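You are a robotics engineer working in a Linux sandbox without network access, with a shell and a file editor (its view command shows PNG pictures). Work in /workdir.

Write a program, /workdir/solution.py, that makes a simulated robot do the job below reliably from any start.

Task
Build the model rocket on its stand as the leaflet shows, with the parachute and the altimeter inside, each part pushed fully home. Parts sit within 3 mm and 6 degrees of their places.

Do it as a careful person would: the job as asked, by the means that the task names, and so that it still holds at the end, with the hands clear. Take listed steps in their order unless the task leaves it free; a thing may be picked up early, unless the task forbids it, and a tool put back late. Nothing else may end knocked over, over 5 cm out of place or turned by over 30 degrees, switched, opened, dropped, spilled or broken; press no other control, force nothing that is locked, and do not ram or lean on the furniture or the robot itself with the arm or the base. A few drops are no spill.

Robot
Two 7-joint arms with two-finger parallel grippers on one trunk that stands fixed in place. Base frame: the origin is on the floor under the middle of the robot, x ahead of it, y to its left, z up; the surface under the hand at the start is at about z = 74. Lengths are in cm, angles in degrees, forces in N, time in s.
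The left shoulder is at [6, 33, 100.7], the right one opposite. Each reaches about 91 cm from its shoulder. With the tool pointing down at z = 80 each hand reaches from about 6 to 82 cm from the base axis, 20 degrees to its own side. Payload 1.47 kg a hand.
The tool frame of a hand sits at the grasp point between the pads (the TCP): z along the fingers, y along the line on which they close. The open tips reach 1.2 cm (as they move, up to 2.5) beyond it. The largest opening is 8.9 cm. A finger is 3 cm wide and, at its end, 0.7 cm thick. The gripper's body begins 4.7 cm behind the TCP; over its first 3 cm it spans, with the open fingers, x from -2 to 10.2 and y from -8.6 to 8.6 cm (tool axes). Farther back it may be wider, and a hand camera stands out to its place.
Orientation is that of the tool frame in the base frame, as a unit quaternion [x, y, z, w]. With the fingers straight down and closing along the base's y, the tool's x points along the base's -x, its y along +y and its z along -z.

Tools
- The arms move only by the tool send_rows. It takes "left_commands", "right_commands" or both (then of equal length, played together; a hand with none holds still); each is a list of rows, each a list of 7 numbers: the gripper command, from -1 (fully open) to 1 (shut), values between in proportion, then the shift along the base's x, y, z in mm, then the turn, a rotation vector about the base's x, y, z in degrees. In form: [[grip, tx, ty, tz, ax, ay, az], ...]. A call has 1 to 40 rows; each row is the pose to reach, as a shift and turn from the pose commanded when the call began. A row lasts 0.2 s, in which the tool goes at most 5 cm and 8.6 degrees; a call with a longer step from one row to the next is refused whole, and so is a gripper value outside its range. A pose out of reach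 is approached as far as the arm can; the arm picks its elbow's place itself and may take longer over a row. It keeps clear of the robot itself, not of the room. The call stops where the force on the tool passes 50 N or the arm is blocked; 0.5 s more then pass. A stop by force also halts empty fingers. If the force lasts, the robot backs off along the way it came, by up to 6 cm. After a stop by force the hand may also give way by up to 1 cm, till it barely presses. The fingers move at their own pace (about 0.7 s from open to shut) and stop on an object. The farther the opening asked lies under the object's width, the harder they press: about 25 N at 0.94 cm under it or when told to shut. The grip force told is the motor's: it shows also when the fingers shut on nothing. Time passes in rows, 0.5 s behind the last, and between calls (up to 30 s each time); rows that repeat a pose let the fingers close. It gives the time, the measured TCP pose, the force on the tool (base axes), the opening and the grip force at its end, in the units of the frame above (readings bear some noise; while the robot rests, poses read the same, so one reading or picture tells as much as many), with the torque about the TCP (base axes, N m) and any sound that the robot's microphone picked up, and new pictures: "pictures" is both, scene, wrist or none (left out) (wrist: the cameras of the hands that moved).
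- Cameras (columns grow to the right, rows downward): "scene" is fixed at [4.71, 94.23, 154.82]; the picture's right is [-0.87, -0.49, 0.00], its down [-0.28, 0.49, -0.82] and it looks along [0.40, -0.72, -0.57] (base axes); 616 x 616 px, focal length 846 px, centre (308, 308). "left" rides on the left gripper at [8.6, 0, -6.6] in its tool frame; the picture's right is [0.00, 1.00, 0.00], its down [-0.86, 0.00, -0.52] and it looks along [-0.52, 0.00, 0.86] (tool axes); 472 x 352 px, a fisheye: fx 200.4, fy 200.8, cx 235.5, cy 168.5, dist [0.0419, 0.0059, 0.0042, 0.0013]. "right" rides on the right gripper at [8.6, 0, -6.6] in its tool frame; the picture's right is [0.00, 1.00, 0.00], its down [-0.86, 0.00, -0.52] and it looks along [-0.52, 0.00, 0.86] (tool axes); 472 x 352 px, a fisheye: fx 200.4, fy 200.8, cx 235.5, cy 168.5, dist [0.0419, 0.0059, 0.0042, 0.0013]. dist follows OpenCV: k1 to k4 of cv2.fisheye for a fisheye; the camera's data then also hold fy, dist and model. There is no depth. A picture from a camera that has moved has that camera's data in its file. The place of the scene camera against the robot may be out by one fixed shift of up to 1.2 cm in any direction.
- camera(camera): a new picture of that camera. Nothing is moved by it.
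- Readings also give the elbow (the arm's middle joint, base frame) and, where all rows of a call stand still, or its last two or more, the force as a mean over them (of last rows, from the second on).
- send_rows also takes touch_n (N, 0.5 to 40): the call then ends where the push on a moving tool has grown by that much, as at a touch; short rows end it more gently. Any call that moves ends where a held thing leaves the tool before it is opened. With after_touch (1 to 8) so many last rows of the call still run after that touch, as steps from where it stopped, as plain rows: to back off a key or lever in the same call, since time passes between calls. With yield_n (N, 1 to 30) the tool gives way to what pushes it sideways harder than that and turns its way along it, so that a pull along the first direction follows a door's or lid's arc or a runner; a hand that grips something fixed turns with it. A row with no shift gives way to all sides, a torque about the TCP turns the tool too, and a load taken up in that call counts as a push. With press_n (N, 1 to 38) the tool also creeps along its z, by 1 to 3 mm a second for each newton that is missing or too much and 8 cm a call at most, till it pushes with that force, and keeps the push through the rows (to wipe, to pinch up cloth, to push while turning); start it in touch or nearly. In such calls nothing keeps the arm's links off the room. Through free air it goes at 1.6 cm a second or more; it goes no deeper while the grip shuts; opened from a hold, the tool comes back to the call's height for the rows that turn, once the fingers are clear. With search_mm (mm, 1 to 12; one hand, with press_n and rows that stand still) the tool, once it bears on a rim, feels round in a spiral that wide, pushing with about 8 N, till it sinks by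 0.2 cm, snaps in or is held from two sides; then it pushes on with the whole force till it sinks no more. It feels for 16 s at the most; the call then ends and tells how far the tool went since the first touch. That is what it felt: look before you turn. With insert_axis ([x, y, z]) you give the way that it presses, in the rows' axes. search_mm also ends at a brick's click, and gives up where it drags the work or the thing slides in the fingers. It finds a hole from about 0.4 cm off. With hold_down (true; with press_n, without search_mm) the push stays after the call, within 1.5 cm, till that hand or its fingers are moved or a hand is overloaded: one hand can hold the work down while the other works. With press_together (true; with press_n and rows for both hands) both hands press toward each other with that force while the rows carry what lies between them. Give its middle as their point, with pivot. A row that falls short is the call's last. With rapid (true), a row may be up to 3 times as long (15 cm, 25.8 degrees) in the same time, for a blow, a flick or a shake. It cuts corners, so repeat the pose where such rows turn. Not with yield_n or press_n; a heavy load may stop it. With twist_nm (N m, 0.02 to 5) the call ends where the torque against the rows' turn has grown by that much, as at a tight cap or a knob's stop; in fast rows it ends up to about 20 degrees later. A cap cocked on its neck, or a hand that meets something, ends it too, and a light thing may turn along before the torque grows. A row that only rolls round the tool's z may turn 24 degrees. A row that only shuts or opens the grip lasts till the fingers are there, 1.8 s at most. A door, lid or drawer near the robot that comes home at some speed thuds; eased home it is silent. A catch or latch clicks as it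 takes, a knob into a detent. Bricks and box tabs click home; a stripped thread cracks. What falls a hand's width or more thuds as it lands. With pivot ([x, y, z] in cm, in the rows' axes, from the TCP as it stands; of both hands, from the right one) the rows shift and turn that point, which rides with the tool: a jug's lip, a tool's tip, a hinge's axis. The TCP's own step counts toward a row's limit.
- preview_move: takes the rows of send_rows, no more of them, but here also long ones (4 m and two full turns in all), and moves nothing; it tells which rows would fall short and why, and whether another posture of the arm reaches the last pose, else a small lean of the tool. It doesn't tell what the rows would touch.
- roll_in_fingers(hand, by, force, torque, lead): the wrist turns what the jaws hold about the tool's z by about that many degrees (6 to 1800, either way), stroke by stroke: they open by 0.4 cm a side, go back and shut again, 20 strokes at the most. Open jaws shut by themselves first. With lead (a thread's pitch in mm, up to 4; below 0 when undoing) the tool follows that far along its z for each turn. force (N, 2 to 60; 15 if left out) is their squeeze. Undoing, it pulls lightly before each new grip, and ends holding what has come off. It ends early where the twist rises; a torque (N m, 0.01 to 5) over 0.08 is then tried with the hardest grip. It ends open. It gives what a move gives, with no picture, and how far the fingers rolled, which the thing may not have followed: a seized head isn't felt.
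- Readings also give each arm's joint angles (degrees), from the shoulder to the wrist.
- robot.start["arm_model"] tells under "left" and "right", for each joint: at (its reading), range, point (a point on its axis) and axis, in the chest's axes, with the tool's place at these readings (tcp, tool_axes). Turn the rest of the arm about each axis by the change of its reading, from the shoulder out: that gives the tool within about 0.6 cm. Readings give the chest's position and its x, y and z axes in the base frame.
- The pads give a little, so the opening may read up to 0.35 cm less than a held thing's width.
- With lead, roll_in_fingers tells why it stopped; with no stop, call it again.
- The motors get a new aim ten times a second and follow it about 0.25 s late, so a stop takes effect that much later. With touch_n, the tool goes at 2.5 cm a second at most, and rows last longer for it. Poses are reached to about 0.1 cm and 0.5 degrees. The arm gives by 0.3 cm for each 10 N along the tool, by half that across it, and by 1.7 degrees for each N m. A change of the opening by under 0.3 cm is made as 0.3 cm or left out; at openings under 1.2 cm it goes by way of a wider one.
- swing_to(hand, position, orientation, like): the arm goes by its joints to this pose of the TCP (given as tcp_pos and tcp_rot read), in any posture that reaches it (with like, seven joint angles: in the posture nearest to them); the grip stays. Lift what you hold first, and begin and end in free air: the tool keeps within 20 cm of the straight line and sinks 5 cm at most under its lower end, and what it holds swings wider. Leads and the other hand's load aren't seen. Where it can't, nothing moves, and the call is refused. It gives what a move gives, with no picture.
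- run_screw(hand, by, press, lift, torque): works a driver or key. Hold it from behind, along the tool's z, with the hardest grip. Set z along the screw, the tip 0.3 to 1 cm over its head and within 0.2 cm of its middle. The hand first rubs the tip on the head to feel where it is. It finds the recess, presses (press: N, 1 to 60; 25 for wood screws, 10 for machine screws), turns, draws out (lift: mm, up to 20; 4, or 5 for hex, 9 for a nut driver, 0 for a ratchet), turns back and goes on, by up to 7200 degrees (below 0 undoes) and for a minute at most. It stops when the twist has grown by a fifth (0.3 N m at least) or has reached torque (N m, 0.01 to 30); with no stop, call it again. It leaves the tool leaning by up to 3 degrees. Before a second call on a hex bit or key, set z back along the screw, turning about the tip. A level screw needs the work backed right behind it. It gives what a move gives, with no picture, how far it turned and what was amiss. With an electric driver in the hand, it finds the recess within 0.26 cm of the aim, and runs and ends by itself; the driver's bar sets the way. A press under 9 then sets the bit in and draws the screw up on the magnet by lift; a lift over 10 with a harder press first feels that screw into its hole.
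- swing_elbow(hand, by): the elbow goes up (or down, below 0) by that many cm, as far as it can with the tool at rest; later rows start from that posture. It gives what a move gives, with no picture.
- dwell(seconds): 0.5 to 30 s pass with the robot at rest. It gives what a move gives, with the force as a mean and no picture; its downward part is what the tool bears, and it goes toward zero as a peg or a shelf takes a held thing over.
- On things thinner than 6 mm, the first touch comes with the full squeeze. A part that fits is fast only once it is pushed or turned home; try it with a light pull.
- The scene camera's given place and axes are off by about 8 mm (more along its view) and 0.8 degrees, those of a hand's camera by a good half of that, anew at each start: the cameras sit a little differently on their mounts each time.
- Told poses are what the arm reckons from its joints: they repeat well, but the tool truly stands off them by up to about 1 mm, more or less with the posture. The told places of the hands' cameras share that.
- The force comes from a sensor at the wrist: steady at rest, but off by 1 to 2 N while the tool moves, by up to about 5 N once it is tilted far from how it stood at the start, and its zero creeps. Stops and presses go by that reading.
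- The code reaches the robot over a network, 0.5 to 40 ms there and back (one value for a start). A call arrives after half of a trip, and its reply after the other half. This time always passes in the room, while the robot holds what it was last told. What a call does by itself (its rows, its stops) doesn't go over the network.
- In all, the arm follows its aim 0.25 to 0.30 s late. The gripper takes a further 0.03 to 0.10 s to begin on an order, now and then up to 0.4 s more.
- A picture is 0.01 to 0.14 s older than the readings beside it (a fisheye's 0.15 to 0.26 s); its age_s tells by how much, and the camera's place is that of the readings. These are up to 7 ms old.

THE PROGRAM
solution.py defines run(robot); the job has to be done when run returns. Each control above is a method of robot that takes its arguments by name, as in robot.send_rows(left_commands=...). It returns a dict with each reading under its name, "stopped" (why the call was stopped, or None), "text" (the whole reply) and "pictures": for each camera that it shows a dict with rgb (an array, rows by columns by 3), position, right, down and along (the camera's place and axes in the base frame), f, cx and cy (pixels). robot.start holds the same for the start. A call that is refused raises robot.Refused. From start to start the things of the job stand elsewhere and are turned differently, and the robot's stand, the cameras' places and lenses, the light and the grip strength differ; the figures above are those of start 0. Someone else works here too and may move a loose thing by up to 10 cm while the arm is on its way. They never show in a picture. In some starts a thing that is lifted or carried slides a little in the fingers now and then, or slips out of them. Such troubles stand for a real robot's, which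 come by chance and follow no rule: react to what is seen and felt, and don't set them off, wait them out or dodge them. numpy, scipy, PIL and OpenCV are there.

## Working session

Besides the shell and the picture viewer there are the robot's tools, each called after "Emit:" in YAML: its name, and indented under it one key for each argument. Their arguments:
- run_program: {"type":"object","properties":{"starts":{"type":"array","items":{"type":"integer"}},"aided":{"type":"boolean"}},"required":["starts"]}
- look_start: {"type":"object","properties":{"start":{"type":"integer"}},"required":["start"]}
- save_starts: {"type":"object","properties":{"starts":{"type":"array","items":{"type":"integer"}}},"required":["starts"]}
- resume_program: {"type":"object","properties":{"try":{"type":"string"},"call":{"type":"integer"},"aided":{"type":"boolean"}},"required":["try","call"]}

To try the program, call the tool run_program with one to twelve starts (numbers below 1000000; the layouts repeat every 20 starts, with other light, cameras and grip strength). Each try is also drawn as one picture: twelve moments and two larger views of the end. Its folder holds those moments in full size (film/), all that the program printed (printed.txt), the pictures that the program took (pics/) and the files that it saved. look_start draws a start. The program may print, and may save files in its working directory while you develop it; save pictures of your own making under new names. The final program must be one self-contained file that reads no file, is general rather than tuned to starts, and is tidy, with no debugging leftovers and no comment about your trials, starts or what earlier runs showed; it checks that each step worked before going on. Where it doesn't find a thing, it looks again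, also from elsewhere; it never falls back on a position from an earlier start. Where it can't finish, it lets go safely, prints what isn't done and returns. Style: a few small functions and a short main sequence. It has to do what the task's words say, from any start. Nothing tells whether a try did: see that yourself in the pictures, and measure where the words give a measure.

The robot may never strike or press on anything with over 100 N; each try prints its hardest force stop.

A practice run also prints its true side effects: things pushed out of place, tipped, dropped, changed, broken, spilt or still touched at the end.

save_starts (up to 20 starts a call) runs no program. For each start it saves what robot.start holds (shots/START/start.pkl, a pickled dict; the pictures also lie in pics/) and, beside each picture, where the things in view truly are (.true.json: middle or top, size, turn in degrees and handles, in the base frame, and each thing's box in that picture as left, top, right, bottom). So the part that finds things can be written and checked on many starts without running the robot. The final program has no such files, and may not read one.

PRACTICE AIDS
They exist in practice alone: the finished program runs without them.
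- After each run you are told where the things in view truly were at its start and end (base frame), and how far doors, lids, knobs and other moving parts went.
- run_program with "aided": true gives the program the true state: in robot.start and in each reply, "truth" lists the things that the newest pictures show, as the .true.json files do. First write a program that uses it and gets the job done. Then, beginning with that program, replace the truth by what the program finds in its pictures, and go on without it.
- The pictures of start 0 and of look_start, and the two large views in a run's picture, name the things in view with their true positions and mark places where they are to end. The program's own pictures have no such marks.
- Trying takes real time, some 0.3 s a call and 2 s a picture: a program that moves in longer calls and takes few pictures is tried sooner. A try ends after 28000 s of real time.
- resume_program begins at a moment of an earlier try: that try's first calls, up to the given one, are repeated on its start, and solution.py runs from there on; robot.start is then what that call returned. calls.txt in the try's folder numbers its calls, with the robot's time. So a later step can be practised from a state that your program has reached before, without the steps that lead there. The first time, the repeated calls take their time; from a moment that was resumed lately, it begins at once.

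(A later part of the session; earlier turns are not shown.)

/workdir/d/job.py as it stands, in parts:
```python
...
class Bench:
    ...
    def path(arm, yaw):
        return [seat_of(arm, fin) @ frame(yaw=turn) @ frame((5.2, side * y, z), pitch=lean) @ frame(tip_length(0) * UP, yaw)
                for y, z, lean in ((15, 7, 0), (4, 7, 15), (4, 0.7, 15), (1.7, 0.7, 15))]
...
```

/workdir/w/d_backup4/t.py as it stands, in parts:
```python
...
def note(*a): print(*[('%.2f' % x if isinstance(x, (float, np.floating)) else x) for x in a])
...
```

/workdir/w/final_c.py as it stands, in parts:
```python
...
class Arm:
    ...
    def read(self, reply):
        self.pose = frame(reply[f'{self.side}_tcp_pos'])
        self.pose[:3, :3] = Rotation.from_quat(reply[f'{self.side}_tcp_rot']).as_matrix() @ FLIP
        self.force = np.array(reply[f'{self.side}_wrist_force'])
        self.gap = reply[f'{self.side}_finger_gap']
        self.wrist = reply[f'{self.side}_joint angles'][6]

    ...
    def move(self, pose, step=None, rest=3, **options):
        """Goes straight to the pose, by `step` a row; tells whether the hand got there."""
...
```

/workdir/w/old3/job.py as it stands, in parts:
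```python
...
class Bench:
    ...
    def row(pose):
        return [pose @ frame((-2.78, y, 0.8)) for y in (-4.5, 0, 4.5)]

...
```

```bash
cd /workdir; sed -n 255,300p d/job.py; cat d/things.py; cat d/mk11.py d/x11.py d/x5.py d/build.py
```

```text
            fitter = arm if by_top(hand) else bench.other_arm(arm)
            strain = arm.strain(at) + (0 if thing.round else fitter.strain(seat_of(fitter, thing) @ frame(thing.hold, 180)))
            way = apart(arm.centre, at[:3, 3]) / 200 + abs(arm.twist(at) + 60) / 1000
            options.append((awkward + 2 * strain + way, arm, pose, hand))
    return sorted(options, key=lambda option: option[0])


def best_grasp(bench, thing):
    """The arm and the grasp. Where there is none, or after three misses, the thing is moved instead."""
    bench.park()
    for cost, arm, pose, hand in grasp_options(bench, thing)[:20]:
        if len(bench.missed) < 3 and arm.reaches(pose @ hand, 90):
            note('grasp', thing.name, arm.side, 'yaw', yaw_of(pose @ hand), 'up', (pose @ hand)[2, 2], 'rel', hand[2, 2], 'cost', cost, 'room', bench.room(placed(pose @ hand, hand_shape(thing.width(hand) + SPARE)), thing))  #D
            return arm, pose, hand
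    bench.missed = []
    drag(bench, thing)
    raise Trouble(f'there was no room to take the {thing.name}')


def confirm(thing, view, hand, reaches):
    """Corrects the thing's pose from a picture by the hand that is about to take it."""
    pose, share = fit([view], thing.pieces, thing.pose, level(inv(hand)), reaches)
    step = (inv(thing.pose) @ pose)[:3, 3]  #D
    moved, thing.pose = norm((pose - thing.pose)[:3, 3]), pose
    note('   confirm', thing.name, share, step, err(thing))  #D
    if share < 0.3 or moved > 1.5:
        thing.pose = None
        raise Trouble(f'the {thing.name} is not where it was')


def take(bench, arm, thing, hand):
    """Comes down on the thing, checking its place on the way, and shuts the fingers on it."""
    above, width = hover(thing, hand), thing.width(hand)
    arm.opening = width + SPARE
    bench.go(arm, thing.pose @ above)
    view = arm.look()
    confirm(thing, view, hand, (10, 5, 3, 2))
    if wrong_way_round([view], thing, thing.pose):
        thing.pose = upended(thing, thing.pose)
        raise Trouble(f'the {thing.name} is the other way round')
    arm.move(thing.pose @ above @ frame(-1.5 * UP))
    arm.move(thing.pose @ hand, step=1, touch_n=4)
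    if norm((arm.pose - thing.pose @ hand)[:3, 3]) > 0.5:
        thing.pose = None
        raise Trouble(f'the fingers met something at the {thing.name}')
    if thing.round:


# ---------------------------------------------------------------- the things

DISC = Piece('lit wood', turned((4.6, 1.0)))
BORE = Piece('dark', turned((0.9, 8.8)))
SLOTS = [Piece('grey', placed(frame(yaw=yaw), plate([(1.85, 1.2), (2.49, 1.2), (2.49, 6.8), (1.85, 6.8)], 1.29)))
         for yaw in (0, 120, 240)]
UPRIGHT, LEANING, LYING, UPSIDE_DOWN = (0, 0), (0, 40), (0, 90), (0, 180)       # pitch and roll


@dataclass(eq=False)
class Thing:
    name: str
    pieces: list                # with its foot at the origin
    hold: tuple = (0, 0, 0)     # where the TCP goes to take it from its top
    seat: float = 0.0           # its foot's height over the bench in the rocket
    mouth: float = 0.0          # the height at which its foot enters
    push: float = 12.0          # what presses it home; 0 if it is let fall to its seat
    slot: float = None          # a fin's direction from the rocket's axis
    round: bool = True
    tilts: tuple = (LEANING, LYING)     # the other ways than upright in which it can come to rest and look different
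    colour: str = None          # by which it is sought, if not that of its first piece
    ridges: tuple = ()          # corner points of what stands out from its pieces
    pose: np.ndarray = None     # None while its place isn't known
    dragged: tuple = (0, 0, 0)  # the way in which it was last drawn over the bench

    def __post_init__(self):
        self.corners = np.concatenate([piece.corners for piece in self.pieces])
        self.middle = (self.corners.min(0) + self.corners.max(0)) / 2
        self.solids = [np.unique(ConvexHull(np.vstack([corners, corners * [1, 1, 0]])).equations.round(3), axis=0)
                       for corners in (self.corners, *self.ridges)]

    def centre(self):
        return placed(self.pose, self.middle)

    def top(self):
        return placed(self.pose, self.corners)[:, 2].max()

    def distance(self, points):
        points = placed(inv(self.pose), points)
        return np.min([(points @ faces[:, :3].T + faces[:, 3]).max(1) for faces in self.solids], 0)

    def underside(self, pose):
        """How far it reaches under the origin of that pose."""
        return max(-(self.corners @ pose[2, :3]).min(), 0)

    def width(self, hand):
        """Between the fingers of a hand that has this pose in the thing's frame."""
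        return np.ptp(self.corners @ hand[:3, 1])

    def attitudes(self, fallen):
        """Its poses at rest over the origin."""
        poses = [frame((0, 0, 0), yaw, pitch, roll) for pitch, roll in [UPRIGHT, *self.tilts * fallen]
                 for yaw in range(0, 360, 360 if self.round and roll % 180 == 0 else 15)]
        return [frame(self.underside(pose) * UP - placed(pose, self.middle) * [1, 1, 0]) @ pose for pose in poses]


def fixtures():
    return (Thing('stand', [DISC]), Thing('tail', [Piece('grey', turned((2.4, 8.8)))]),
            Thing('fin holder', [Piece('lit wood', plate([(-4, 0.8), (0, 0.8), (4, 0.8)], 14))], round=False,
                  ridges=[plate([(-3, 1.7), (3, 1.7)], 1.3) + (0, y, 0) for y in (-4.5, 0, 4.5)]))


def rocket_parts():
    """In the leaflet's order."""
    fin = [Piece('red', plate([(0.1, 0), (5.8, 0), (5.8, 1.7), (0.8, 5), (0.1, 5)], 0.4)),
           Piece('red', plate([(0, 0), (0.3, 0), (0.3, 5), (0, 5)], 0.8))]
    tube = [Piece('white', turned((2.16, 0), (2.16, 9))), Piece('dark', turned((1.93, 9))),
            Piece('red', turned((2.16, 1.35), (2.16, 2.05))), Piece('red', turned((2.16, 6.93), (2.16, 7.63)))]
    parachute = [Piece('orange', turned((1.25, 0), (1.6, 0.6), (1.6, 4.36), (1.48, 4.8)))]
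    coupler = [Piece('blue', turned((1.72, 0), (1.92, 0.4), (1.92, 3.1), (1.8, 3.47))),
               Piece('blue', turned((2.15, 1.2), (2.15, 2.4))), Piece('dark', turned((1.17, 3.47)))]
    altimeter = [Piece('green', turned((1.09, 0), (1.09, 2.68))), Piece('dark', turned((1.09, 2.68), (1.09, 3.24))),
                 Piece('red', turned((0.27, 3.3)))]
    nose = [Piece('red', turned((2.15, 1.25), (2.13, 3.2), (2.0, 4.2), (1.69, 5.2), (1.17, 6.2), (0.64, 7.0), (0.05, 7.75))),
            Piece('red', turned((1.72, 0), (1.92, 0.4), (1.92, 1.25)))]
    return [
        *(Thing(f'fin {n + 1}', fin, (2.6, 0, 3.76), 1.7, 6.8, 6.0, 120 * n, False, (LYING, (0, -90), (-90, 0))) for n in range(3)),
        Thing('body tube', tube, (0, 0, 7.0), 6.8, 8.8),
        Thing('parachute', parachute, (0, 0, 6.3), 8.8, 15.8, 0.0),
        Thing('coupler', coupler, (0, 0, 3.7), 14.6, 15.8, tilts=(LEANING, LYING, UPSIDE_DOWN)),
        Thing('altimeter', altimeter, (0, 0, 3.9), 17.0, 18.1, 6.0, tilts=(LEANING, LYING, UPSIDE_DOWN), colour='capped green'),
        Thing('clear tube', [Piece('tinted', turned((2.14, 0), (2.14, 5.6)))], (0, 0, 4.2), 17.0, 18.1, colour='clear'),
        Thing('nose cone', nose, (0, 0, 3.75), 21.35, 22.6),
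    ]
import pickle,numpy as np
S=pickle.load(open('/workdir/w/s310.pkl','rb'))
M={k:v.tolist() for k,v in S['M'].items()}; A={k:v[:3,3].tolist() for k,v in S['A'].items()}
open('/workdir/d/x11.py','w').write(f'''
import builtins
def print(*a, **k):
    if 'file' in k: builtins.print(*a, **k)
_init = Bench.__init__
def __init(self, robot):
    _init(self, robot)
    for arm in self.arms:
        arm.mount[:] = {M}[arm.side]; arm.axis = frame({A}[arm.side], -1)
    self.stand.pose = self.tail.pose = frame({A}['left'])
    self.parts[0].pose = seat_of(self.arms[0], self.parts[0])
    for t, p in zip(self.parts[3:], [(53.3, -1), (36.5, -20.8), (46.1, -26.4), (36, 10.1), (39.9, -33.9), (30.8, 19.6)]): t.pose = frame((*p, 74))
    self.todo.pop(0)
Bench.__init__ = __init
_install = install
def install(bench, thing):
    if thing.name == 'body tube': bench.todo.clear(); raise Trouble('enough')
    _install(bench, thing)
''')

import builtins
def print(*a, **k):
    if 'file' in k: builtins.print(*a, **k)
_init = Bench.__init__
def __init(self, robot):
    _init(self, robot)
    for arm in self.arms:
        arm.mount[:] = {'left': [-0.3068019880747752, 0.45020557322295823, 0.38634129091124136, -0.2865365280907026, 0.17280330689729648, 0.0135078035743489], 'right': [0.12326651149875303, -0.1807961939944694, 0.16350089884871552, -0.41191280469512587, -0.0774006021905442, 0.024700023998669923]}[arm.side]; arm.axis = frame({'right': [47.702425154186564, -10.939826914665698, 74.0], 'left': [47.861960382877825, -10.941218600360058, 74.0]}[arm.side], -1)
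    self.stand.pose = self.tail.pose = frame({'right': [47.702425154186564, -10.939826914665698, 74.0], 'left': [47.861960382877825, -10.941218600360058, 74.0]}['left'])
    self.parts[0].pose = seat_of(self.arms[0], self.parts[0])
    for t, p in zip(self.parts[3:], [(53.3, -1), (36.5, -20.8), (46.1, -26.4), (36, 10.1), (39.9, -33.9), (30.8, 19.6)]): t.pose = frame((*p, 74))
    self.todo.pop(0)
Bench.__init__ = __init
_install = install
def install(bench, thing):
    if thing.name == 'body tube': bench.todo.clear(); raise Trouble('enough')
    _install(bench, thing)
# drops parts somewhere on their way
import random
LIMIT = 30
DROP = dict(done=Counter(), count=0, at=None, rng=None)
def hook(spy, name, k):
    b = SPY['bench']
    if DROP['rng'] is None: DROP['rng'] = random.Random(int(spy.start['pictures']['left']['rgb'].sum()) + SEED)
    rng = DROP['rng']
    if b.todo and b.todo[0].name == STOP: b.todo.clear(); raise Trouble('enough')
    if name == 'send_rows':
        side = 'left' if 'left_commands' in k else 'right'; arm = b.arms[side == 'right']; rows = k[side + '_commands']
        if arm.load and DROP['done'][arm.load.name] < TIMES and arm.load.name in WHICH and b.todo[0] is arm.load and by_top(arm.hold) and arm.pose[2, 3] < 100 and not b.other_arm(arm).load:
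            if DROP['at'] is None: DROP['at'], DROP['count'] = rng.randint(*SPAN), 0
            j = DROP['at'] - DROP['count']
            if 'touch_n' in k: j = 0
            if j < len(rows):
                DROP['done'][arm.load.name] += 1; DROP['at'] = None
                g = 1 - 2 * (arm.gap + 1.2) / WIDEST
                new = [list(r) for r in rows[:j + 2]]
                for r in new[max(j - 2, 0):]: r[0] = g
                r = spy.robot.send_rows(**{side + '_commands': new})
                r = spy.robot.send_rows(**{side + '_commands': [[1, 0, 0, 0, 0, 0, 0]] * 2})
                note('DROP', arm.load.name, r[side + '_tcp_pos'])
                return {**r, 'stopped': 'the held thing left the tool'}
            DROP['count'] += len(rows)
    return getattr(spy.robot, name)(**k)
import builtins
def print(*a, **k):
    if 'file' in k: builtins.print(*a, **k)
SEED, TIMES, SPAN, STOP = 3, 1, (7, 18), 'body tube'
WHICH = ['fin 1', 'fin 2', 'fin 3']
import sys,re
dev=len(sys.argv)<2 or sys.argv[1]!='final'
s=''.join(open(f'/workdir/d/{f}.py').read() for f in ['vision','things','arms','job']+(['spy'] if dev else []))
if dev and len(sys.argv)>1 and sys.argv[1]!='dev': s+='\n'+open(sys.argv[1]).read()
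if not dev: s=''.join(l for l in s.splitlines(True) if not l.rstrip().endswith('#D'))
import types; m=sys.modules['sol']=types.ModuleType('sol'); exec(compile(s,'solution.py','exec'),m.__dict__); m.rocket_parts(); m.fixtures()
open('/workdir/solution.py','w').write(s); print(len(s.splitlines()),'lines')
```

```bash
cd /workdir; sed -n 298,312p d/job.py; cat d/ed.py; python3 - <<'E'
import sys; sys.path.insert(0,'d')
s=open('d/job.py').read()
old='''    arm.move(thing.pose @ hand, step=1, touch_n=4)
    if norm((arm.pose - thing.pose @ hand)[:3, 3]) > 0.5:
        thing.pose = None
'''
new='''    for step in (1, 0.2):
        arm.move(thing.pose @ hand, step=step, touch_n=4)
        note('   down', step, arm.row(thing.pose @ hand), arm.force)  #D
        if norm((arm.pose - thing.pose @ hand)[:3, 3]) < 0.5:
            break
    else:
        thing.pose = None
'''
assert old in s
open('d/job.py','w').write(s.replace(old,new))
E
python3 d/mk11.py; python3 d/build.py d/x11.py
```

```text
        thing.pose = None
        raise Trouble(f'the fingers met something at the {thing.name}')
    if thing.round:
        confirm(thing, arm.look(), hand, (6, 3, 2))
    arm.grip(0)
    note('   shut', arm.gap, arm.force)  #D
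    if not -0.65 < arm.gap - width < 0.3:
        thing.pose = None
        raise Trouble(f'the fingers did not get the {thing.name}')
    arm.load, arm.hold = thing, inv(hand)
    arm.hold[[X, Z], 3] += (placed(inv(arm.pose), thing.centre()) - placed(arm.hold, thing.middle))[[X, Z]]


def hand_over(bench, giver):
    """Holds out a thing that had fallen over, for the other hand to take by its top; gives that arm."""
def sub(f,a,b,n=1):
    p=f'/workdir/d/{f}.py'; s=open(p).read()
    assert s.count(a)>=1, (f,a[:60])
    assert n!=1 or s.count(a)==1, ('many',f,a[:60])
    open(p,'w').write(s.replace(a,b))
def cut(f,a,b,new):
    p=f'/workdir/d/{f}.py'; s=open(p).read(); i=s.index(a); j=s.index(b,i) if b else len(s)
    open(p,'w').write(s[:i]+new+s[j:])
1298 lines
```

Emit:
resume_program:
  try: "052_start310"
  call: 191
  aided: true

```text
start 310: the program ran to its end; ended at 1370 s after 546 calls; force stops 0; side effects: none; picture: runs/056_start310/film.png
truly, at the start (base frame, cm): rocket fin middle [38.5, 0.6, 77.3], turned 2.0 degrees; rocket fin middle [38.6, -3.9, 77.3], turned 2.0 degrees; rocket fin middle [38.8, -8.4, 77.3], turned 2.0 degrees; white body tube middle [53.3, -1.0, 78.5], turned -84.0 degrees; packed parachute middle [53.1, -20.6, 76.4], turned 26.0 degrees; blue coupler middle [46.1, -26.4, 75.7], turned -115.0 degrees; rocket altimeter middle [55.2, -10.3, 75.7], turned 171.0 degrees; clear payload tube middle [39.9, -33.9, 76.8], turned -121.0 degrees; red nose cone middle [30.8, 19.6, 77.8], turned 46.0 degrees; rocket tail middle [48.1, -11.0, 79.0], turned -90.0 degrees; fin holder middle [38.5, -3.9, 74.9], turned -88.0 degrees; folded teal t-shirt middle [43.8, 39.8, 77.1], turned -89.0 degrees; folded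 teal t-shirt middle [44.1, 40.2, 75.0], turned -91.0 degrees; rocket leaflet middle [79.0, -19.8, 87.3], turned -78.0 degrees
truly, at the end (base frame, cm): rocket fin middle [48.7, -6.3, 78.3], turned 74.0 degrees; rocket fin middle [50.7, -3.1, 74.3], turned -143.0 degrees; rocket fin middle [51.6, -13.9, 78.2], turned -37.0 degrees; white body tube middle [54.8, -0.1, 78.5], turned -84.0 degrees; packed parachute middle [36.5, -20.8, 76.4], turned 32.0 degrees; blue coupler middle [46.1, -26.4, 75.7], turned -115.0 degrees; rocket altimeter middle [36.0, 10.1, 75.7], turned -143.0 degrees; clear payload tube middle [39.9, -33.9, 76.8], turned -121.0 degrees; red nose cone middle [30.8, 19.6, 77.8], turned 46.0 degrees; folded teal t-shirt middle [43.8, 39.8, 77.1], turned -89.0 degrees; folded teal t-shirt middle [44.1, 40.2, 75.0], turned -91.0 degrees
```

```bash
cd /workdir; ls runs/056_start310 | head -20; cat d/s.py; cat runs/056_start310/printed.txt | cut -c1-220 | grep -v "      z " | head -150
```

```text
calls.txt
film
film.png
joints.txt
log.pkl
out.txt
pics
printed.txt
solution.py
# summary of the events of a run
import sys,glob,re
for f in sorted(glob.glob(f'/workdir/runs/{int(sys.argv[1]):03d}_start*/out.txt'),key=lambda f:int(f.split('start')[1].split('/')[0])):
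    if len(sys.argv)>2 and f.split('start')[1].split('/')[0] not in sys.argv[2:]: continue
    print('==',f.split('/')[3]); cur=''; last=''
    for l in open(f):
        l=l.rstrip(); w=l[15:].strip()
        v=[[float(x) for x in b.split()] for b in re.findall(r'\[([-\d\. e+]+)\]',w)]
        if w.startswith('grasp'): cur=w[6:12]+w[w.index(' yaw')-6:w.index(' yaw')]
        show=w.startswith(('TROUBLE','DROP','short','END','EVENT','DRAG','TURN','TILT')) or 'Error' in l
        if '>>' in w and 'as much as was asked' not in w and "['stops so far" not in w: show=True
        if w.startswith('seek') and ('holder' not in w or 'NONE' in w): show=True; w=re.sub(r'\[.*?\] ','',w,1)
        if w.startswith('grasp') and float(w.split('rel')[1].split()[0])<0.5: show=True
        if w.startswith('touch') and max(map(abs,v[0]))>0.35: show=True; w=w[:w.index(']')+1]
        if w.startswith('home') and abs(float(w.split()[1]))>0.2: show=True
        if w.startswith('entered') and not re.search(r' [012] \[',w): show=True
        if w.startswith('found') and ('NONE' in w or (v and max(map(abs,v[0][:2]))>0.6)): show=True
        if w.startswith('confirm') and (float(re.search(r' (\d\.\d\d) ',w)[1])<0.45 or max(map(abs,v[0]))>0.6): show=True
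        if w.startswith('in hand') and (max(map(abs,v[0]))>0.3 or (w.split()[-2]=='tilt' and int(w.split()[-1])>3)): show=True
        if w.startswith('seated') and (0.1<float(re.search(r' (\d\.\d\d) ',w)[1])<0.35 or (v[-1] and abs(v[-1][0])>2)): show=True
        if w.startswith('>> send_rows []') or (w.startswith('seated') and ' 0.00 ' in w): show=False
        if show and w[:40]!=last: print(l[:9],cur,'|',re.sub(r' +',' ',w.replace('>> send_rows','>>'))[:150]); last=w[:40]
```

View /workdir/runs/056_start310/film.png

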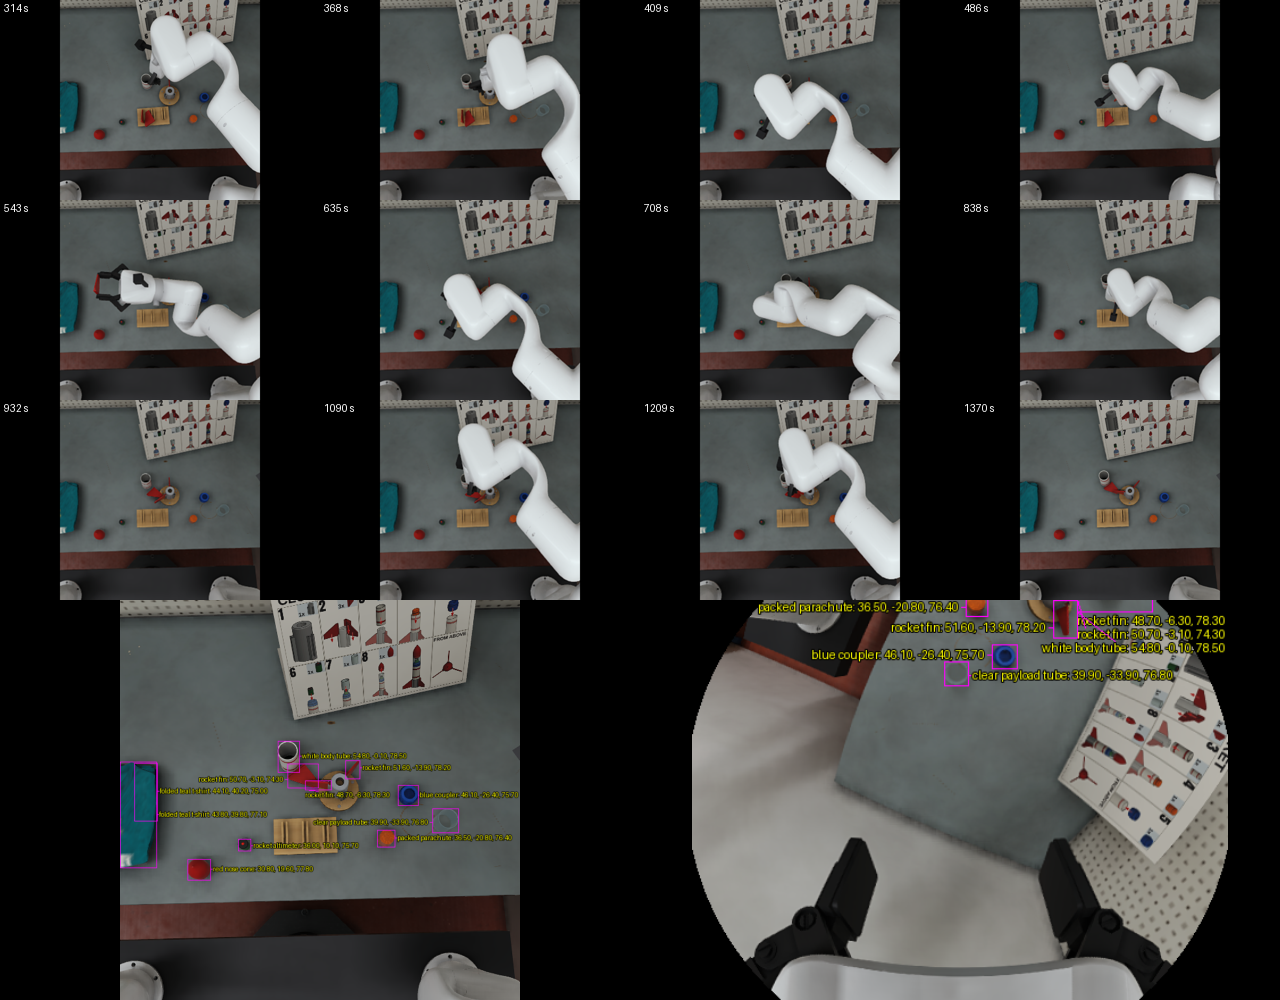

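```bash
cd /workdir; cat runs/056_start310/out.txt | cut -c1-200 | grep -v "      z " | grep -v "stock\|  shut\|  fins" | head -170
```

```text
   6   1   325 seated fin 2 0.00 [0. 0. 0.] err [-7.28  4.36  0.  ] true [52.6, -11.0, 78.2] tilt 0/1 [-1.0]
  44  11   390 seek fin holder [38.46 -3.44 74.8 ] err [-0.06  0.11 -0.1 ] true [38.4, -3.6, 74.9] tilt 0/0
  44  11   390 fins [0.62 0.15 0.   0.   0.11 0.36]
  44  11   390       guess fin 2 [38.36 -2.28 78.64] [-0.87 -0.49 -0.1 ] vote 0.79 share 0.26 0.31 False
  44  11   390       guess fin 2 [37.01 -0.7  75.2 ] [ 0.83  0.53 -0.15] vote 0.76 share 0.46 0.54 False
  44  11   390       guess fin 2 [38.76 -1.66 78.92] [ 0.85  0.52 -0.12] vote 0.74 share 0.28 0.33 False
  44  11   390       guess fin 2 [37.53 -0.86 75.14] [-0.5   0.82 -0.29] vote 0.73 share 0.66 0.77 False
  44  11   390       guess fin 2 [36.4  -1.13 77.28] [-0.81 -0.54 -0.25] vote 0.72 share 0.34 0.40 False
  44  11   390       guess fin 2 [37.97 -0.52 75.6 ] [ 0.13 -0.04  0.99] vote 0.71 share 0.29 0.34 True
  44  11   390       guess fin 2 [35.99 -1.98 75.84] [-0.99 -0.03 -0.14] vote 0.70 share 0.35 0.42 False
  44  11   390       guess fin 2 [38.1  -2.26 75.69] [-0.02 -0.92  0.4 ] vote 0.70 share 0.39 0.46 False
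  44  11   390       guess fin 2 [37.82 -2.38 76.17] [ 0.92 -0.36  0.14] vote 0.68 share 0.37 0.43 False
  44  11   390       guess fin 2 [36.73 -0.73 77.14] [ 0.5  -0.82  0.27] vote 0.66 share 0.33 0.38 False
  58  15   424       guess fin 2 [37.42 -2.11 78.92] [0.9  0.42 0.08] vote 0.84 share 0.29 0.34 False
  58  15   424       guess fin 2 [36.1  -0.68 78.05] [-0.93 -0.3  -0.23] vote 0.80 share 0.26 0.31 False
  58  15   424       guess fin 2 [36.88 -0.8  75.37] [ 0.82  0.57 -0.07] vote 0.78 share 0.41 0.48 False
  58  15   424       guess fin 2 [37.43 -2.07 78.49] [-0.87 -0.49 -0.07] vote 0.77 share 0.36 0.42 False
  58  15   424       guess fin 2 [38.67 -1.78 77.67] [0.13 0.43 0.89] vote 0.75 share 0.41 0.48 False
  58  15   424       guess fin 2 [37.38 -0.88 75.09] [-0.49  0.81 -0.32] vote 0.73 share 0.70 0.82 False
  58  15   424       guess fin 2 [36.72 -0.47 76.01] [-0.87 -0.48  0.11] vote 0.72 share 0.29 0.34 False
  58  15   424       guess fin 2 [36.17 -2.7  75.81] [-0.98 -0.01 -0.18] vote 0.72 share 0.37 0.43 False
  58  15   424       guess fin 2 [37.97 -2.25 75.61] [ 0.9  -0.42  0.12] vote 0.72 share 0.37 0.43 False
  58  15   424       guess fin 2 [37.32 -1.41 76.24] [ 0.41 -0.91 -0.07] vote 0.71 share 0.32 0.37 False
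  58  15   424       guess fin 2 [37.38 -0.88 75.09] [-0.49  0.81 -0.32] vote 0.40 share 0.70 0.82 False
  58  15   424 seek fin 2 [37.53 -0.86 75.14] err [-0.02  0.12 -0.21] true [37.4, -1.0, 75.3] tilt 108/107
  61  15   436 grasp fin 2 right yaw -176.78 up 1.00 rel 1.00 cost 4.02 room 0.38
  64  16   441    confirm fin 2 0.68 [0.12 0.08 0.  ] err [0.06 0.11 0.  ] true [38.3, 1.1, 77.3] tilt 0/7
  66  16   445    down 1 [ 0.07  0.11 -0.12 -0.05 -0.05  0.01] [ 0.2 -0.1 -0.2]
  72  17   455    in hand fin 2 0.34 [0.   0.07 0.  ] gap 0.41 TRUE [ 0.03  0.02 -0.02] tilt 0
  72  17   455    axis 0.70 [0.02 0.01] -0.57 [-1.0]
  74  17   461    touch [0.   0.   0.06] [ 0.2 -0.5  0.1]
  77  17   466    touch [ 0.    0.   -0.02] [ 0.3 -0.1 -0.1]
  77  17   466    TILT 0.24
  81  17   476    touch [0.13 0.   0.  ] [-0.3  0.5 -0.4]
  88  17   484 entered fin 2 right 0 [-0.    0.01]
  98  17   500 home 0.13 [-2.2 -0.7  8.3]
 108  19   512 seated fin 2 0.70 [-0.01 -0.06  0.1 ] err [-0.02  0.15  0.  ] true [45.3, -6.8, 78.2] tilt 0/1 [0.0]
 111  19   517 grasp fin 3 right yaw -62.27 up 0.98 rel -0.34 cost 3.85 room 0.12
 115  20   523    confirm fin 3 0.84 [-0.06  0.    0.18] err [-0.2  -0.15 -0.26] true [37.4, -0.6, 75.3] tilt 108/107
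 117  20   526    down 1 [-2.27 -1.48 -7.35 -0.22  0.17  0.16] [ 0.2 -0.5 -0.2]
 118  20   528    down 0.20 [ 0.01 -0.19 -0.18 -0.06  0.11  0.06] [ 0.1 -0.4  0. ]
 130  21   550    confirm fin 3 0.60 [-0.07 -0.3   0.  ] err [ 0.04  0.05 -0.09] true [41.9, 11.4, 114.1] tilt 0/2
 132  21   554    down 1 [ 0.02  0.02 -0.25 -0.   -0.07  0.07] [ 0.2  0.1 -0.6]
 139  21   569    >> send_rows ['heard: thud', 'stopped in row 8 (left hand): the held thing left the tool; the commanded pose is now the measured one']
 139  21   569 TROUBLE the fin 3 slipped out of the fingers
 151  23   584 seated fin 3 0.00 [0. 0. 0.] err [ 0.03 -8.36  0.  ] true [45.3, -6.8, 78.2] tilt 0/1 [0.0]
 189  33   648 seek fin holder [37.79 -3.17 74.8 ] err [-0.03  0.09 -0.1 ] true [37.7, -3.3, 74.9] tilt 0/0
 189  33   648 fins [0. 0. 0. 0. 0. 0.]
 189  33   648       guess fin 3 [48.29 -5.09 75.3 ] [-0.7   0.7  -0.12] vote 0.83 share 0.69 0.81 False
 189  33   648       guess fin 3 [49.89 -3.91 77.15] [ 0.73 -0.68 -0.07] vote 0.81 share 0.40 0.47 False
 189  33   648       guess fin 3 [48.06 -4.09 76.9 ] [0.23 0.97 0.  ] vote 0.79 share 0.33 0.33 False
 189  33   648       guess fin 3 [48.82 -3.74 76.99] [-0.68  0.69 -0.27] vote 0.77 share 0.44 0.52 False
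 189  33   648       guess fin 3 [49.71 -5.84 75.4 ] [ 0.95 -0.26 -0.17] vote 0.76 share 0.46 0.54 False
 189  33   648       guess fin 3 [50.47 -4.62 75.05] [ 0.21  0.92 -0.33] vote 0.76 share 0.43 0.51 False
 189  33   648       guess fin 3 [47.85 -4.53 76.5 ] [0. 0. 1.] vote 0.75 share 0.33 0.38 False
 189  33   648       guess fin 3 [48.33 -4.62 74.96] [-0.86 -0.49  0.12] vote 0.75 share 0.39 0.46 True
 189  33   648       guess fin 3 [48.7  -6.   77.82] [-0.13 -0.99 -0.01] vote 0.75 share 0.26 0.30 False
 189  33   648       guess fin 3 [48.64 -7.13 76.5 ] [0. 0. 1.] vote 0.73 share 0.34 0.38 False
 203  37   682       guess fin 3 [47.83 -4.48 76.8 ] [0.21 0.96 0.16] vote 0.72 share 0.16 0.19 False
 203  37   682       guess fin 3 [48.17 -5.2  75.11] [-0.71  0.7  -0.09] vote 0.69 share 0.51 0.60 False
 203  37   682       guess fin 3 [50.45 -4.71 75.18] [ 0.21  0.96 -0.2 ] vote 0.68 share 0.29 0.34 False
 203  37   682       guess fin 3 [49.44 -4.1  76.74] [-0.19  0.98  0.04] vote 0.67 share 0.20 0.24 False
 203  37   682       guess fin 3 [50.   -4.47 77.27] [ 0.65 -0.68 -0.33] vote 0.65 share 0.26 0.30 False
 203  37   682       guess fin 3 [47.9  -6.65 76.52] [ 0.01 -0.13  0.99] vote 0.64 share 0.20 0.24 False
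 203  37   682       guess fin 3 [49.73 -5.66 75.32] [ 0.98 -0.2   0.01] vote 0.64 share 0.38 0.44 False
 203  37   682       guess fin 3 [48.15 -4.94 75.23] [-0.85 -0.52 -0.03] vote 0.63 share 0.26 0.31 False
 203  37   682       guess fin 3 [49.93 -5.56 75.52] [ 0.13 -0.98 -0.15] vote 0.63 share 0.19 0.23 False
 203  37   682       guess fin 3 [47.33 -5.06 76.42] [0.61 0.79 0.03] vote 0.62 share 0.16 0.19 False
 203  37   682       guess fin 3 [48.19 -5.1  75.31] [-0.71  0.7  -0.12] vote 0.40 share 0.58 0.60 False
 203  37   682 seek fin 3 [48.29 -5.09 75.3 ] err [-0.13  0.1   0.01] true [48.3, -5.3, 75.1] tilt 95/96
 205  37   695 DRAG fin 3 [48.17 -5.2  75.11] [-0.26  0.97  0.  ] [-1.07  1.63  2.1 ] 0.87 135.00 0.42 0.00
 212  37   715    short right [46.01  2.74 82.86] 135.00 [ 3.7  -3.8  -9.2  -0.17 -0.2  -0.15]
 212  37   715 TROUBLE there was no room to take the fin 3
 220  39   723 seated fin 3 0.00 [0. 0. 0.] err [-0.1  -8.38  0.  ] true [45.3, -6.8, 78.2] tilt 0/1 [0.0]
 258  49   787 seek fin holder [37.78 -3.15 74.8 ] err [-0.05  0.08 -0.1 ] true [37.7, -3.3, 74.9] tilt 0/0
 258  49   787 fins [0. 0. 0. 0. 0. 0.]
 258  49   787       guess fin 3 [48.22 -4.24 75.21] [-0.68  0.74  0.01] vote 0.89 share 0.78 0.92 False
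 258  49   787       guess fin 3 [49.79 -3.15 77.04] [ 0.7  -0.71 -0.08] vote 0.82 share 0.41 0.48 False
 258  49   787       guess fin 3 [48.05 -3.19 76.9 ] [0.25 0.97 0.  ] vote 0.80 share 0.35 0.32 False
 258  49   787       guess fin 3 [48.59 -3.26 76.35] [-0.65  0.73 -0.21] vote 0.80 share 0.45 0.53 False
 258  49   787       guess fin 3 [48.41 -4.04 74.4 ] [-0.9  -0.45  0.  ] vote 0.79 share 0.41 0.46 False
 258  49   787       guess fin 3 [49.57 -5.12 75.11] [ 0.93 -0.28 -0.25] vote 0.77 share 0.55 0.65 False
 258  49   787       guess fin 3 [49.23 -4.53 77.62] [-0.16 -0.93  0.32] vote 0.76 share 0.27 0.32 False
 258  49   787       guess fin 3 [49.69 -4.94 75.2 ] [ 0.98 -0.19 -0.01] vote 0.76 share 0.45 0.52 False
 258  49   787       guess fin 3 [49.62 -5.14 75.2 ] [ 0.   -1.    0.03] vote 0.75 share 0.39 0.46 False
 258  49   787       guess fin 3 [50.4  -3.82 74.4 ] [0.24 0.97 0.  ] vote 0.75 share 0.48 0.54 False
 272  53   820       guess fin 3 [48.11 -4.26 75.04] [-0.68  0.73 -0.04] vote 0.87 share 0.78 0.92 False
 272  53   820       guess fin 3 [48.08 -4.16 75.07] [-0.82 -0.57 -0.11] vote 0.85 share 0.46 0.54 False
 272  53   820       guess fin 3 [49.92 -3.18 76.97] [ 0.68 -0.72 -0.15] vote 0.84 share 0.37 0.44 False
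 272  53   820       guess fin 3 [48.96 -2.92 77.03] [-0.67  0.72 -0.19] vote 0.83 share 0.43 0.51 False
 272  53   820       guess fin 3 [47.67 -4.15 74.23] [-0.31 -0.18  0.93] vote 0.82 share 0.37 0.44 True
 272  53   820       guess fin 3 [49.   -4.69 77.7 ] [-0.71 -0.65  0.27] vote 0.82 share 0.33 0.39 False
 272  53   820       guess fin 3 [48.85 -5.76 76.16] [0.74 0.57 0.36] vote 0.82 share 0.28 0.33 True
 272  53   820       guess fin 3 [49.8  -4.86 75.03] [ 0.07 -0.99 -0.08] vote 0.80 share 0.33 0.39 False
 272  53   820       guess fin 3 [49.52 -5.1  74.91] [ 0.95 -0.26 -0.18] vote 0.79 share 0.51 0.60 False
 272  53   820       guess fin 3 [50.23 -3.8  74.4 ] [0.25 0.97 0.  ] vote 0.78 share 0.46 0.48 False
 272  53   820       guess fin 3 [48.12 -4.25 75.24] [-0.68  0.74  0.01] vote 0.40 share 0.91 0.92 False
 272  53   820 seek fin 3 [48.22 -4.24 75.21] err [-0.09  0.14 -0.06] true [48.2, -4.4, 75.1] tilt 92/90
 274  53   831 DRAG fin 3 [48.11 -4.26 75.04] [0.87 0.5  0.  ] [-3.77 -2.17  2.43] 1.00 -15.00 -0.28 0.07
 279  53   846 TROUBLE there was no room to take the fin 3
 285  55   852 seated fin 3 0.00 [0. 0. 0.] err [-0.3  -8.38  0.  ] true [45.5, -6.8, 78.2] tilt 0/1 [-1.0]
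 323  65   917 seek fin holder [37.82 -3.16 74.8 ] err [-0.04  0.09 -0.1 ] true [37.7, -3.3, 74.9] tilt 0/0
 323  65   917 fins [0. 0. 0. 0. 0. 0.]
 323  65   917       guess fin 3 [48.24 -4.22 75.25] [-0.68  0.74 -0.  ] vote 0.88 share 0.75 0.88 False
 323  65   917       guess fin 3 [49.79 -3.19 76.9 ] [ 0.69 -0.71 -0.11] vote 0.81 share 0.41 0.49 False
 323  65   917       guess fin 3 [48.43 -3.56 76.13] [-0.66  0.73 -0.18] vote 0.80 share 0.51 0.60 False
 323  65   917       guess fin 3 [48.07 -3.2  76.9 ] [0.25 0.97 0.  ] vote 0.79 share 0.35 0.34 False
 323  65   917       guess fin 3 [48.4  -4.06 74.4 ] [-0.88 -0.47  0.  ] vote 0.78 share 0.38 0.43 False
 323  65   917       guess fin 3 [49.56 -5.12 75.22] [ 0.91 -0.3  -0.27] vote 0.77 share 0.49 0.58 False
 323  65   917       guess fin 3 [48.93 -4.81 77.93] [-0.17 -0.98  0.14] vote 0.76 share 0.27 0.32 False
 323  65   917       guess fin 3 [49.58 -5.15 75.34] [ 0.   -1.    0.08] vote 0.75 share 0.35 0.42 False
 323  65   917       guess fin 3 [49.62 -5.08 75.21] [ 0.95 -0.23 -0.2 ] vote 0.74 share 0.45 0.53 False
 323  65   917       guess fin 3 [49.42 -5.09 76.9 ] [0.92 0.4  0.  ] vote 0.74 share 0.34 0.37 False
 337  69   948       guess fin 3 [48.14 -4.15 75.06] [-0.81 -0.58 -0.06] vote 0.86 share 0.43 0.51 False
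 337  69   948       guess fin 3 [48.11 -4.26 75.07] [-0.68  0.73 -0.03] vote 0.86 share 0.79 0.93 False
 337  69   948       guess fin 3 [48.78 -6.04 75.82] [0.7  0.53 0.48] vote 0.85 share 0.26 0.30 True
 337  69   948       guess fin 3 [49.93 -3.19 77.04] [ 0.68 -0.71 -0.16] vote 0.84 share 0.37 0.43 False
 337  69   948       guess fin 3 [48.97 -2.91 77.06] [-0.66  0.73 -0.18] vote 0.83 share 0.43 0.51 False
 337  69   948       guess fin 3 [47.64 -4.28 74.36] [-0.35 -0.26  0.9 ] vote 0.82 share 0.36 0.43 True
 337  69   948       guess fin 3 [49.09 -4.83 77.85] [-0.71 -0.66  0.25] vote 0.82 share 0.37 0.43 False
 337  69   948       guess fin 3 [49.51 -5.1  74.97] [ 0.95 -0.25 -0.17] vote 0.81 share 0.52 0.61 False
 337  69   948       guess fin 3 [49.78 -4.87 75.15] [ 0.07 -0.99 -0.11] vote 0.79 share 0.34 0.40 False
 337  69   948       guess fin 3 [50.22 -3.77 74.4 ] [0.25 0.97 0.  ] vote 0.79 share 0.44 0.49 False
 337  69   948       guess fin 3 [48.11 -4.25 75.29] [-0.68  0.74 -0.  ] vote 0.40 share 0.93 0.93 False
 337  69   948 seek fin 3 [48.24 -4.22 75.25] err [-0.09  0.14 -0.03] true [48.2, -4.4, 75.1] tilt 92/90
 339  69   960 DRAG fin 3 [48.11 -4.26 75.07] [-0.5   0.87  0.  ] [-1.26  1.55  2.1 ] 0.87 135.00 0.55 0.00
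 346  69   981    short right [43.99  3.01 82.86] 135.11 [ 3.3  -4.4  -8.5   0.15  0.36  0.05]
 346  69   981 TROUBLE there was no room to take the fin 3
 354  71   990 seated fin 3 0.00 [0. 0. 0.] err [-0.3  -8.38  0.  ] true [45.5, -6.8, 78.2] tilt 0/1 [-1.0]
 392  81  1051 seek fin holder [37.8  -3.16 74.8 ] err [-0.03  0.1  -0.1 ] true [37.7, -3.3, 74.9] tilt 0/0
 392  81  1051 fins [0. 0. 0. 0. 0. 0.]
 392  81  1051       guess fin 3 [48.01 -3.54 75.14] [-0.64  0.77  0.  ] vote 0.87 share 0.78 0.92 False
 392  81  1051       guess fin 3 [49.81 -2.   76.9 ] [ 0.67 -0.74  0.  ] vote 0.82 share 0.38 0.44 False
 392  81  1051       guess fin 3 [49.36 -4.43 75.04] [ 0.93 -0.3  -0.21] vote 0.80 share 0.52 0.61 False
 392  81  1051       guess fin 3 [48.35 -2.65 76.33] [-0.62  0.76 -0.21] vote 0.79 share 0.50 0.58 False
 392  81  1051       guess fin 3 [49.23 -5.03 75.03] [0.88 0.41 0.22] vote 0.79 share 0.32 0.38 True
 392  81  1051       guess fin 3 [49.63 -4.78 76.9 ] [-0.74 -0.67  0.  ] vote 0.77 share 0.20 0.24 False
 392  81  1051       guess fin 3 [48.19 -3.39 74.4 ] [-0.91 -0.41  0.  ] vote 0.77 share 0.39 0.44 False
 392  81  1051       guess fin 3 [50.2  -3.22 74.4 ] [0.29 0.96 0.  ] vote 0.76 share 0.48 0.51 False
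 392  81  1051       guess fin 3 [47.84 -2.69 77.5 ] [0.18 0.2  0.96] vote 0.75 share 0.34 0.41 False
 392  81  1051       guess fin 3 [49.42 -4.44 75.13] [ 0.   -1.   -0.04] vote 0.74 share 0.40 0.47 False
 406  85  1084       guess fin 3 [47.87 -3.58 74.91] [-0.65  0.76 -0.02] vote 0.86 share 0.78 0.92 False
 406  85  1084       guess fin 3 [47.86 -3.35 75.09] [-0.87 -0.48 -0.04] vote 0.86 share 0.41 0.49 False
 406  85  1084       guess fin 3 [47.9  -4.04 76.9 ] [-0.11  0.99  0.  ] vote 0.84 share 0.23 0.23 False
 406  85  1084       guess fin 3 [48.53 -4.6  77.56] [ 0.73  0.68 -0.06] vote 0.84 share 0.35 0.41 False
 406  85  1084       guess fin 3 [47.69 -2.42 76.9 ] [-0.33 -0.95  0.  ] vote 0.84 share 0.33 0.33 False
 406  85  1084       guess fin 3 [49.21 -4.52 74.77] [ 0.94 -0.29 -0.19] vote 0.83 share 0.52 0.61 False
 406  85  1084       guess fin 3 [47.4  -3.48 74.19] [-0.25 -0.04  0.97] vote 0.82 share 0.33 0.39 True
 406  85  1084       guess fin 3 [49.72 -2.59 77.07] [ 0.65 -0.75 -0.15] vote 0.81 share 0.37 0.43 False
 406  85  1084       guess fin 3 [50.04 -3.17 74.4 ] [0.28 0.96 0.  ] vote 0.80 share 0.45 0.49 False
 406  85  1084       guess fin 3 [49.48 -4.3  74.97] [ 0.04 -0.99 -0.14] vote 0.79 share 0.32 0.38 False
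 406  85  1084       guess fin 3 [47.89 -3.57 75.18] [-0.65  0.76  0.  ] vote 0.40 share 0.88 0.92 False
 406  85  1084 seek fin 3 [48.01 -3.54 75.14] err [-0.13  0.12 -0.09] true [48.0, -3.7, 75.0] tilt 91/90
 408  85  1096 DRAG fin 3 [47.87 -3.58 74.91] [0.97 0.26 0.  ] [-3.88 -1.04  2.43] 1.00 -60.00 -0.16 0.02
 413  85  1112 TROUBLE there was no room to take the fin 3
 419  87  1118 seated fin 3 0.02 [0.05 0.77 0.11] err [-6.5  -1.38  0.  ] true [51.7, -13.8, 78.2] tilt 0/1 [-35.0]
 457  97  1180 seek fin holder [37.79 -3.15 74.8 ] err [-0.04  0.1  -0.1 ] true [37.7, -3.3, 74.9] tilt 0/0
 457  97  1180 fins [0. 0. 0. 0. 0. 0.]
 457  97  1180       guess fin 3 [48.11 -3.58 74.4 ] [-0.68  0.73  0.  ] vote 0.89 share 0.72 0.84 False
 457  97  1180       guess fin 3 [47.98 -2.34 76.9 ] [0.28 0.96 0.  ] vote 0.84 share 0.36 0.39 False
 457  97  1180       guess fin 3 [49.44 -2.08 76.98] [ 0.66 -0.75  0.06] vote 0.83 share 0.37 0.43 False
 457  97  1180       guess fin 3 [48.2  -3.09 74.95] [-0.94 -0.34  0.08] vote 0.81 share 0.44 0.51 False
 457  97  1180       guess fin 3 [48.48 -3.45 76.96] [ 0.42 -0.18  0.89] vote 0.80 share 0.39 0.46 False
 457  97  1180       guess fin 3 [48.48 -2.46 76.37] [-0.63  0.75 -0.22] vote 0.80 share 0.46 0.54 False
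 457  97  1180       guess fin 3 [49.59 -4.93 75.29] [ 0.3  -0.25  0.92] vote 0.79 share 0.34 0.40 True
 457  97  1180       guess fin 3 [48.32 -3.78 77.66] [-0.91 -0.32 -0.25] vote 0.78 share 0.24 0.28 False
 457  97  1180       guess fin 3 [49.04 -4.58 76.9 ] [0.92 0.4  0.  ] vote 0.78 share 0.30 0.33 False
 457  97  1180       guess fin 3 [49.44 -4.34 74.92] [ 0.94 -0.28 -0.19] vote 0.77 share 0.46 0.55 False
 471 101  1211       guess fin 3 [48.85 -4.82 76.9 ] [0.91 0.42 0.  ] vote 0.86 share 0.27 0.26 False
 471 101  1211       guess fin 3 [47.95 -3.54 74.4 ] [-0.66  0.75  0.  ] vote 0.85 share 0.73 0.84 False
```

```bash
cd /workdir; grep -l "DROP" runs/*/out.txt | sed 's/.*runs.//;s/_.*//' | sort -u | tr '\n' ' '; echo; for f in runs/0[2-5]*/printed.txt runs/0[2-5]*/out.txt; do if grep -q DROP $f; then continue; fi; n=$(grep -ci "trouble.*fin . slipped" $f); m=$(grep -ci "trouble.*slipped" $f); if [ $n -gt 0 ]; then echo "$f finslips $n all $m noroom $(grep -ci 'trouble.*no room' $f) met $(grep -ci 'trouble.*met something' $f)"; fi; done; ls runs | sed 's/_.*//' | uniq -c | tr '\n' ' '
```

```text
019 021 025 026 027 033 034 038 043 
runs/021_start1/printed.txt finslips 1 all 1 noroom 0 met 0
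runs/022_start7/printed.txt finslips 1 all 1 noroom 0 met 0
runs/024_start8/printed.txt finslips 3 all 3 noroom 0 met 0
runs/025_start10/printed.txt finslips 1 all 2 noroom 0 met 0
runs/026_start10/printed.txt finslips 1 all 1 noroom 4 met 0
runs/029_start34/printed.txt finslips 1 all 2 noroom 0 met 0
runs/031_start103/printed.txt finslips 1 all 1 noroom 0 met 0
runs/040_start206/printed.txt finslips 1 all 1 noroom 0 met 0
runs/040_start211/printed.txt finslips 1 all 1 noroom 0 met 0
runs/041_start218/printed.txt finslips 3 all 4 noroom 0 met 0
runs/052_start305/printed.txt finslips 1 all 4 noroom 0 met 0
runs/052_start310/printed.txt finslips 1 all 1 noroom 0 met 6
runs/022_start7/out.txt finslips 1 all 1 noroom 0 met 0
runs/024_start8/out.txt finslips 3 all 3 noroom 0 met 0
runs/026_start10/out.txt finslips 1 all 1 noroom 4 met 0
runs/029_start34/out.txt finslips 1 all 2 noroom 0 met 0
runs/041_start218/out.txt finslips 3 all 4 noroom 0 met 0
runs/056_start310/out.txt finslips 1 all 1 noroom 6 met 0
      1 002       1 003       1 004       1 005       1 006       1 007       1 008       8 009       1 010       2 011       2 012       3 013       2 014       4 015       8 016       4 017       4 018       2 019       1 020       1 021       3 022       3 023       4 024       3 025       3 026       4 027       6 028       6 029       2 030       8 031       4 032       4 033       1 034       1 035       1 036       1 037       4 038       1 039      12 040       4 041       3 042       5 043       1 044       1 045       6 046       1 047       1 048       1 049       1 050       1 051       6 052       1 053       1 054       1 055       1 056 
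```

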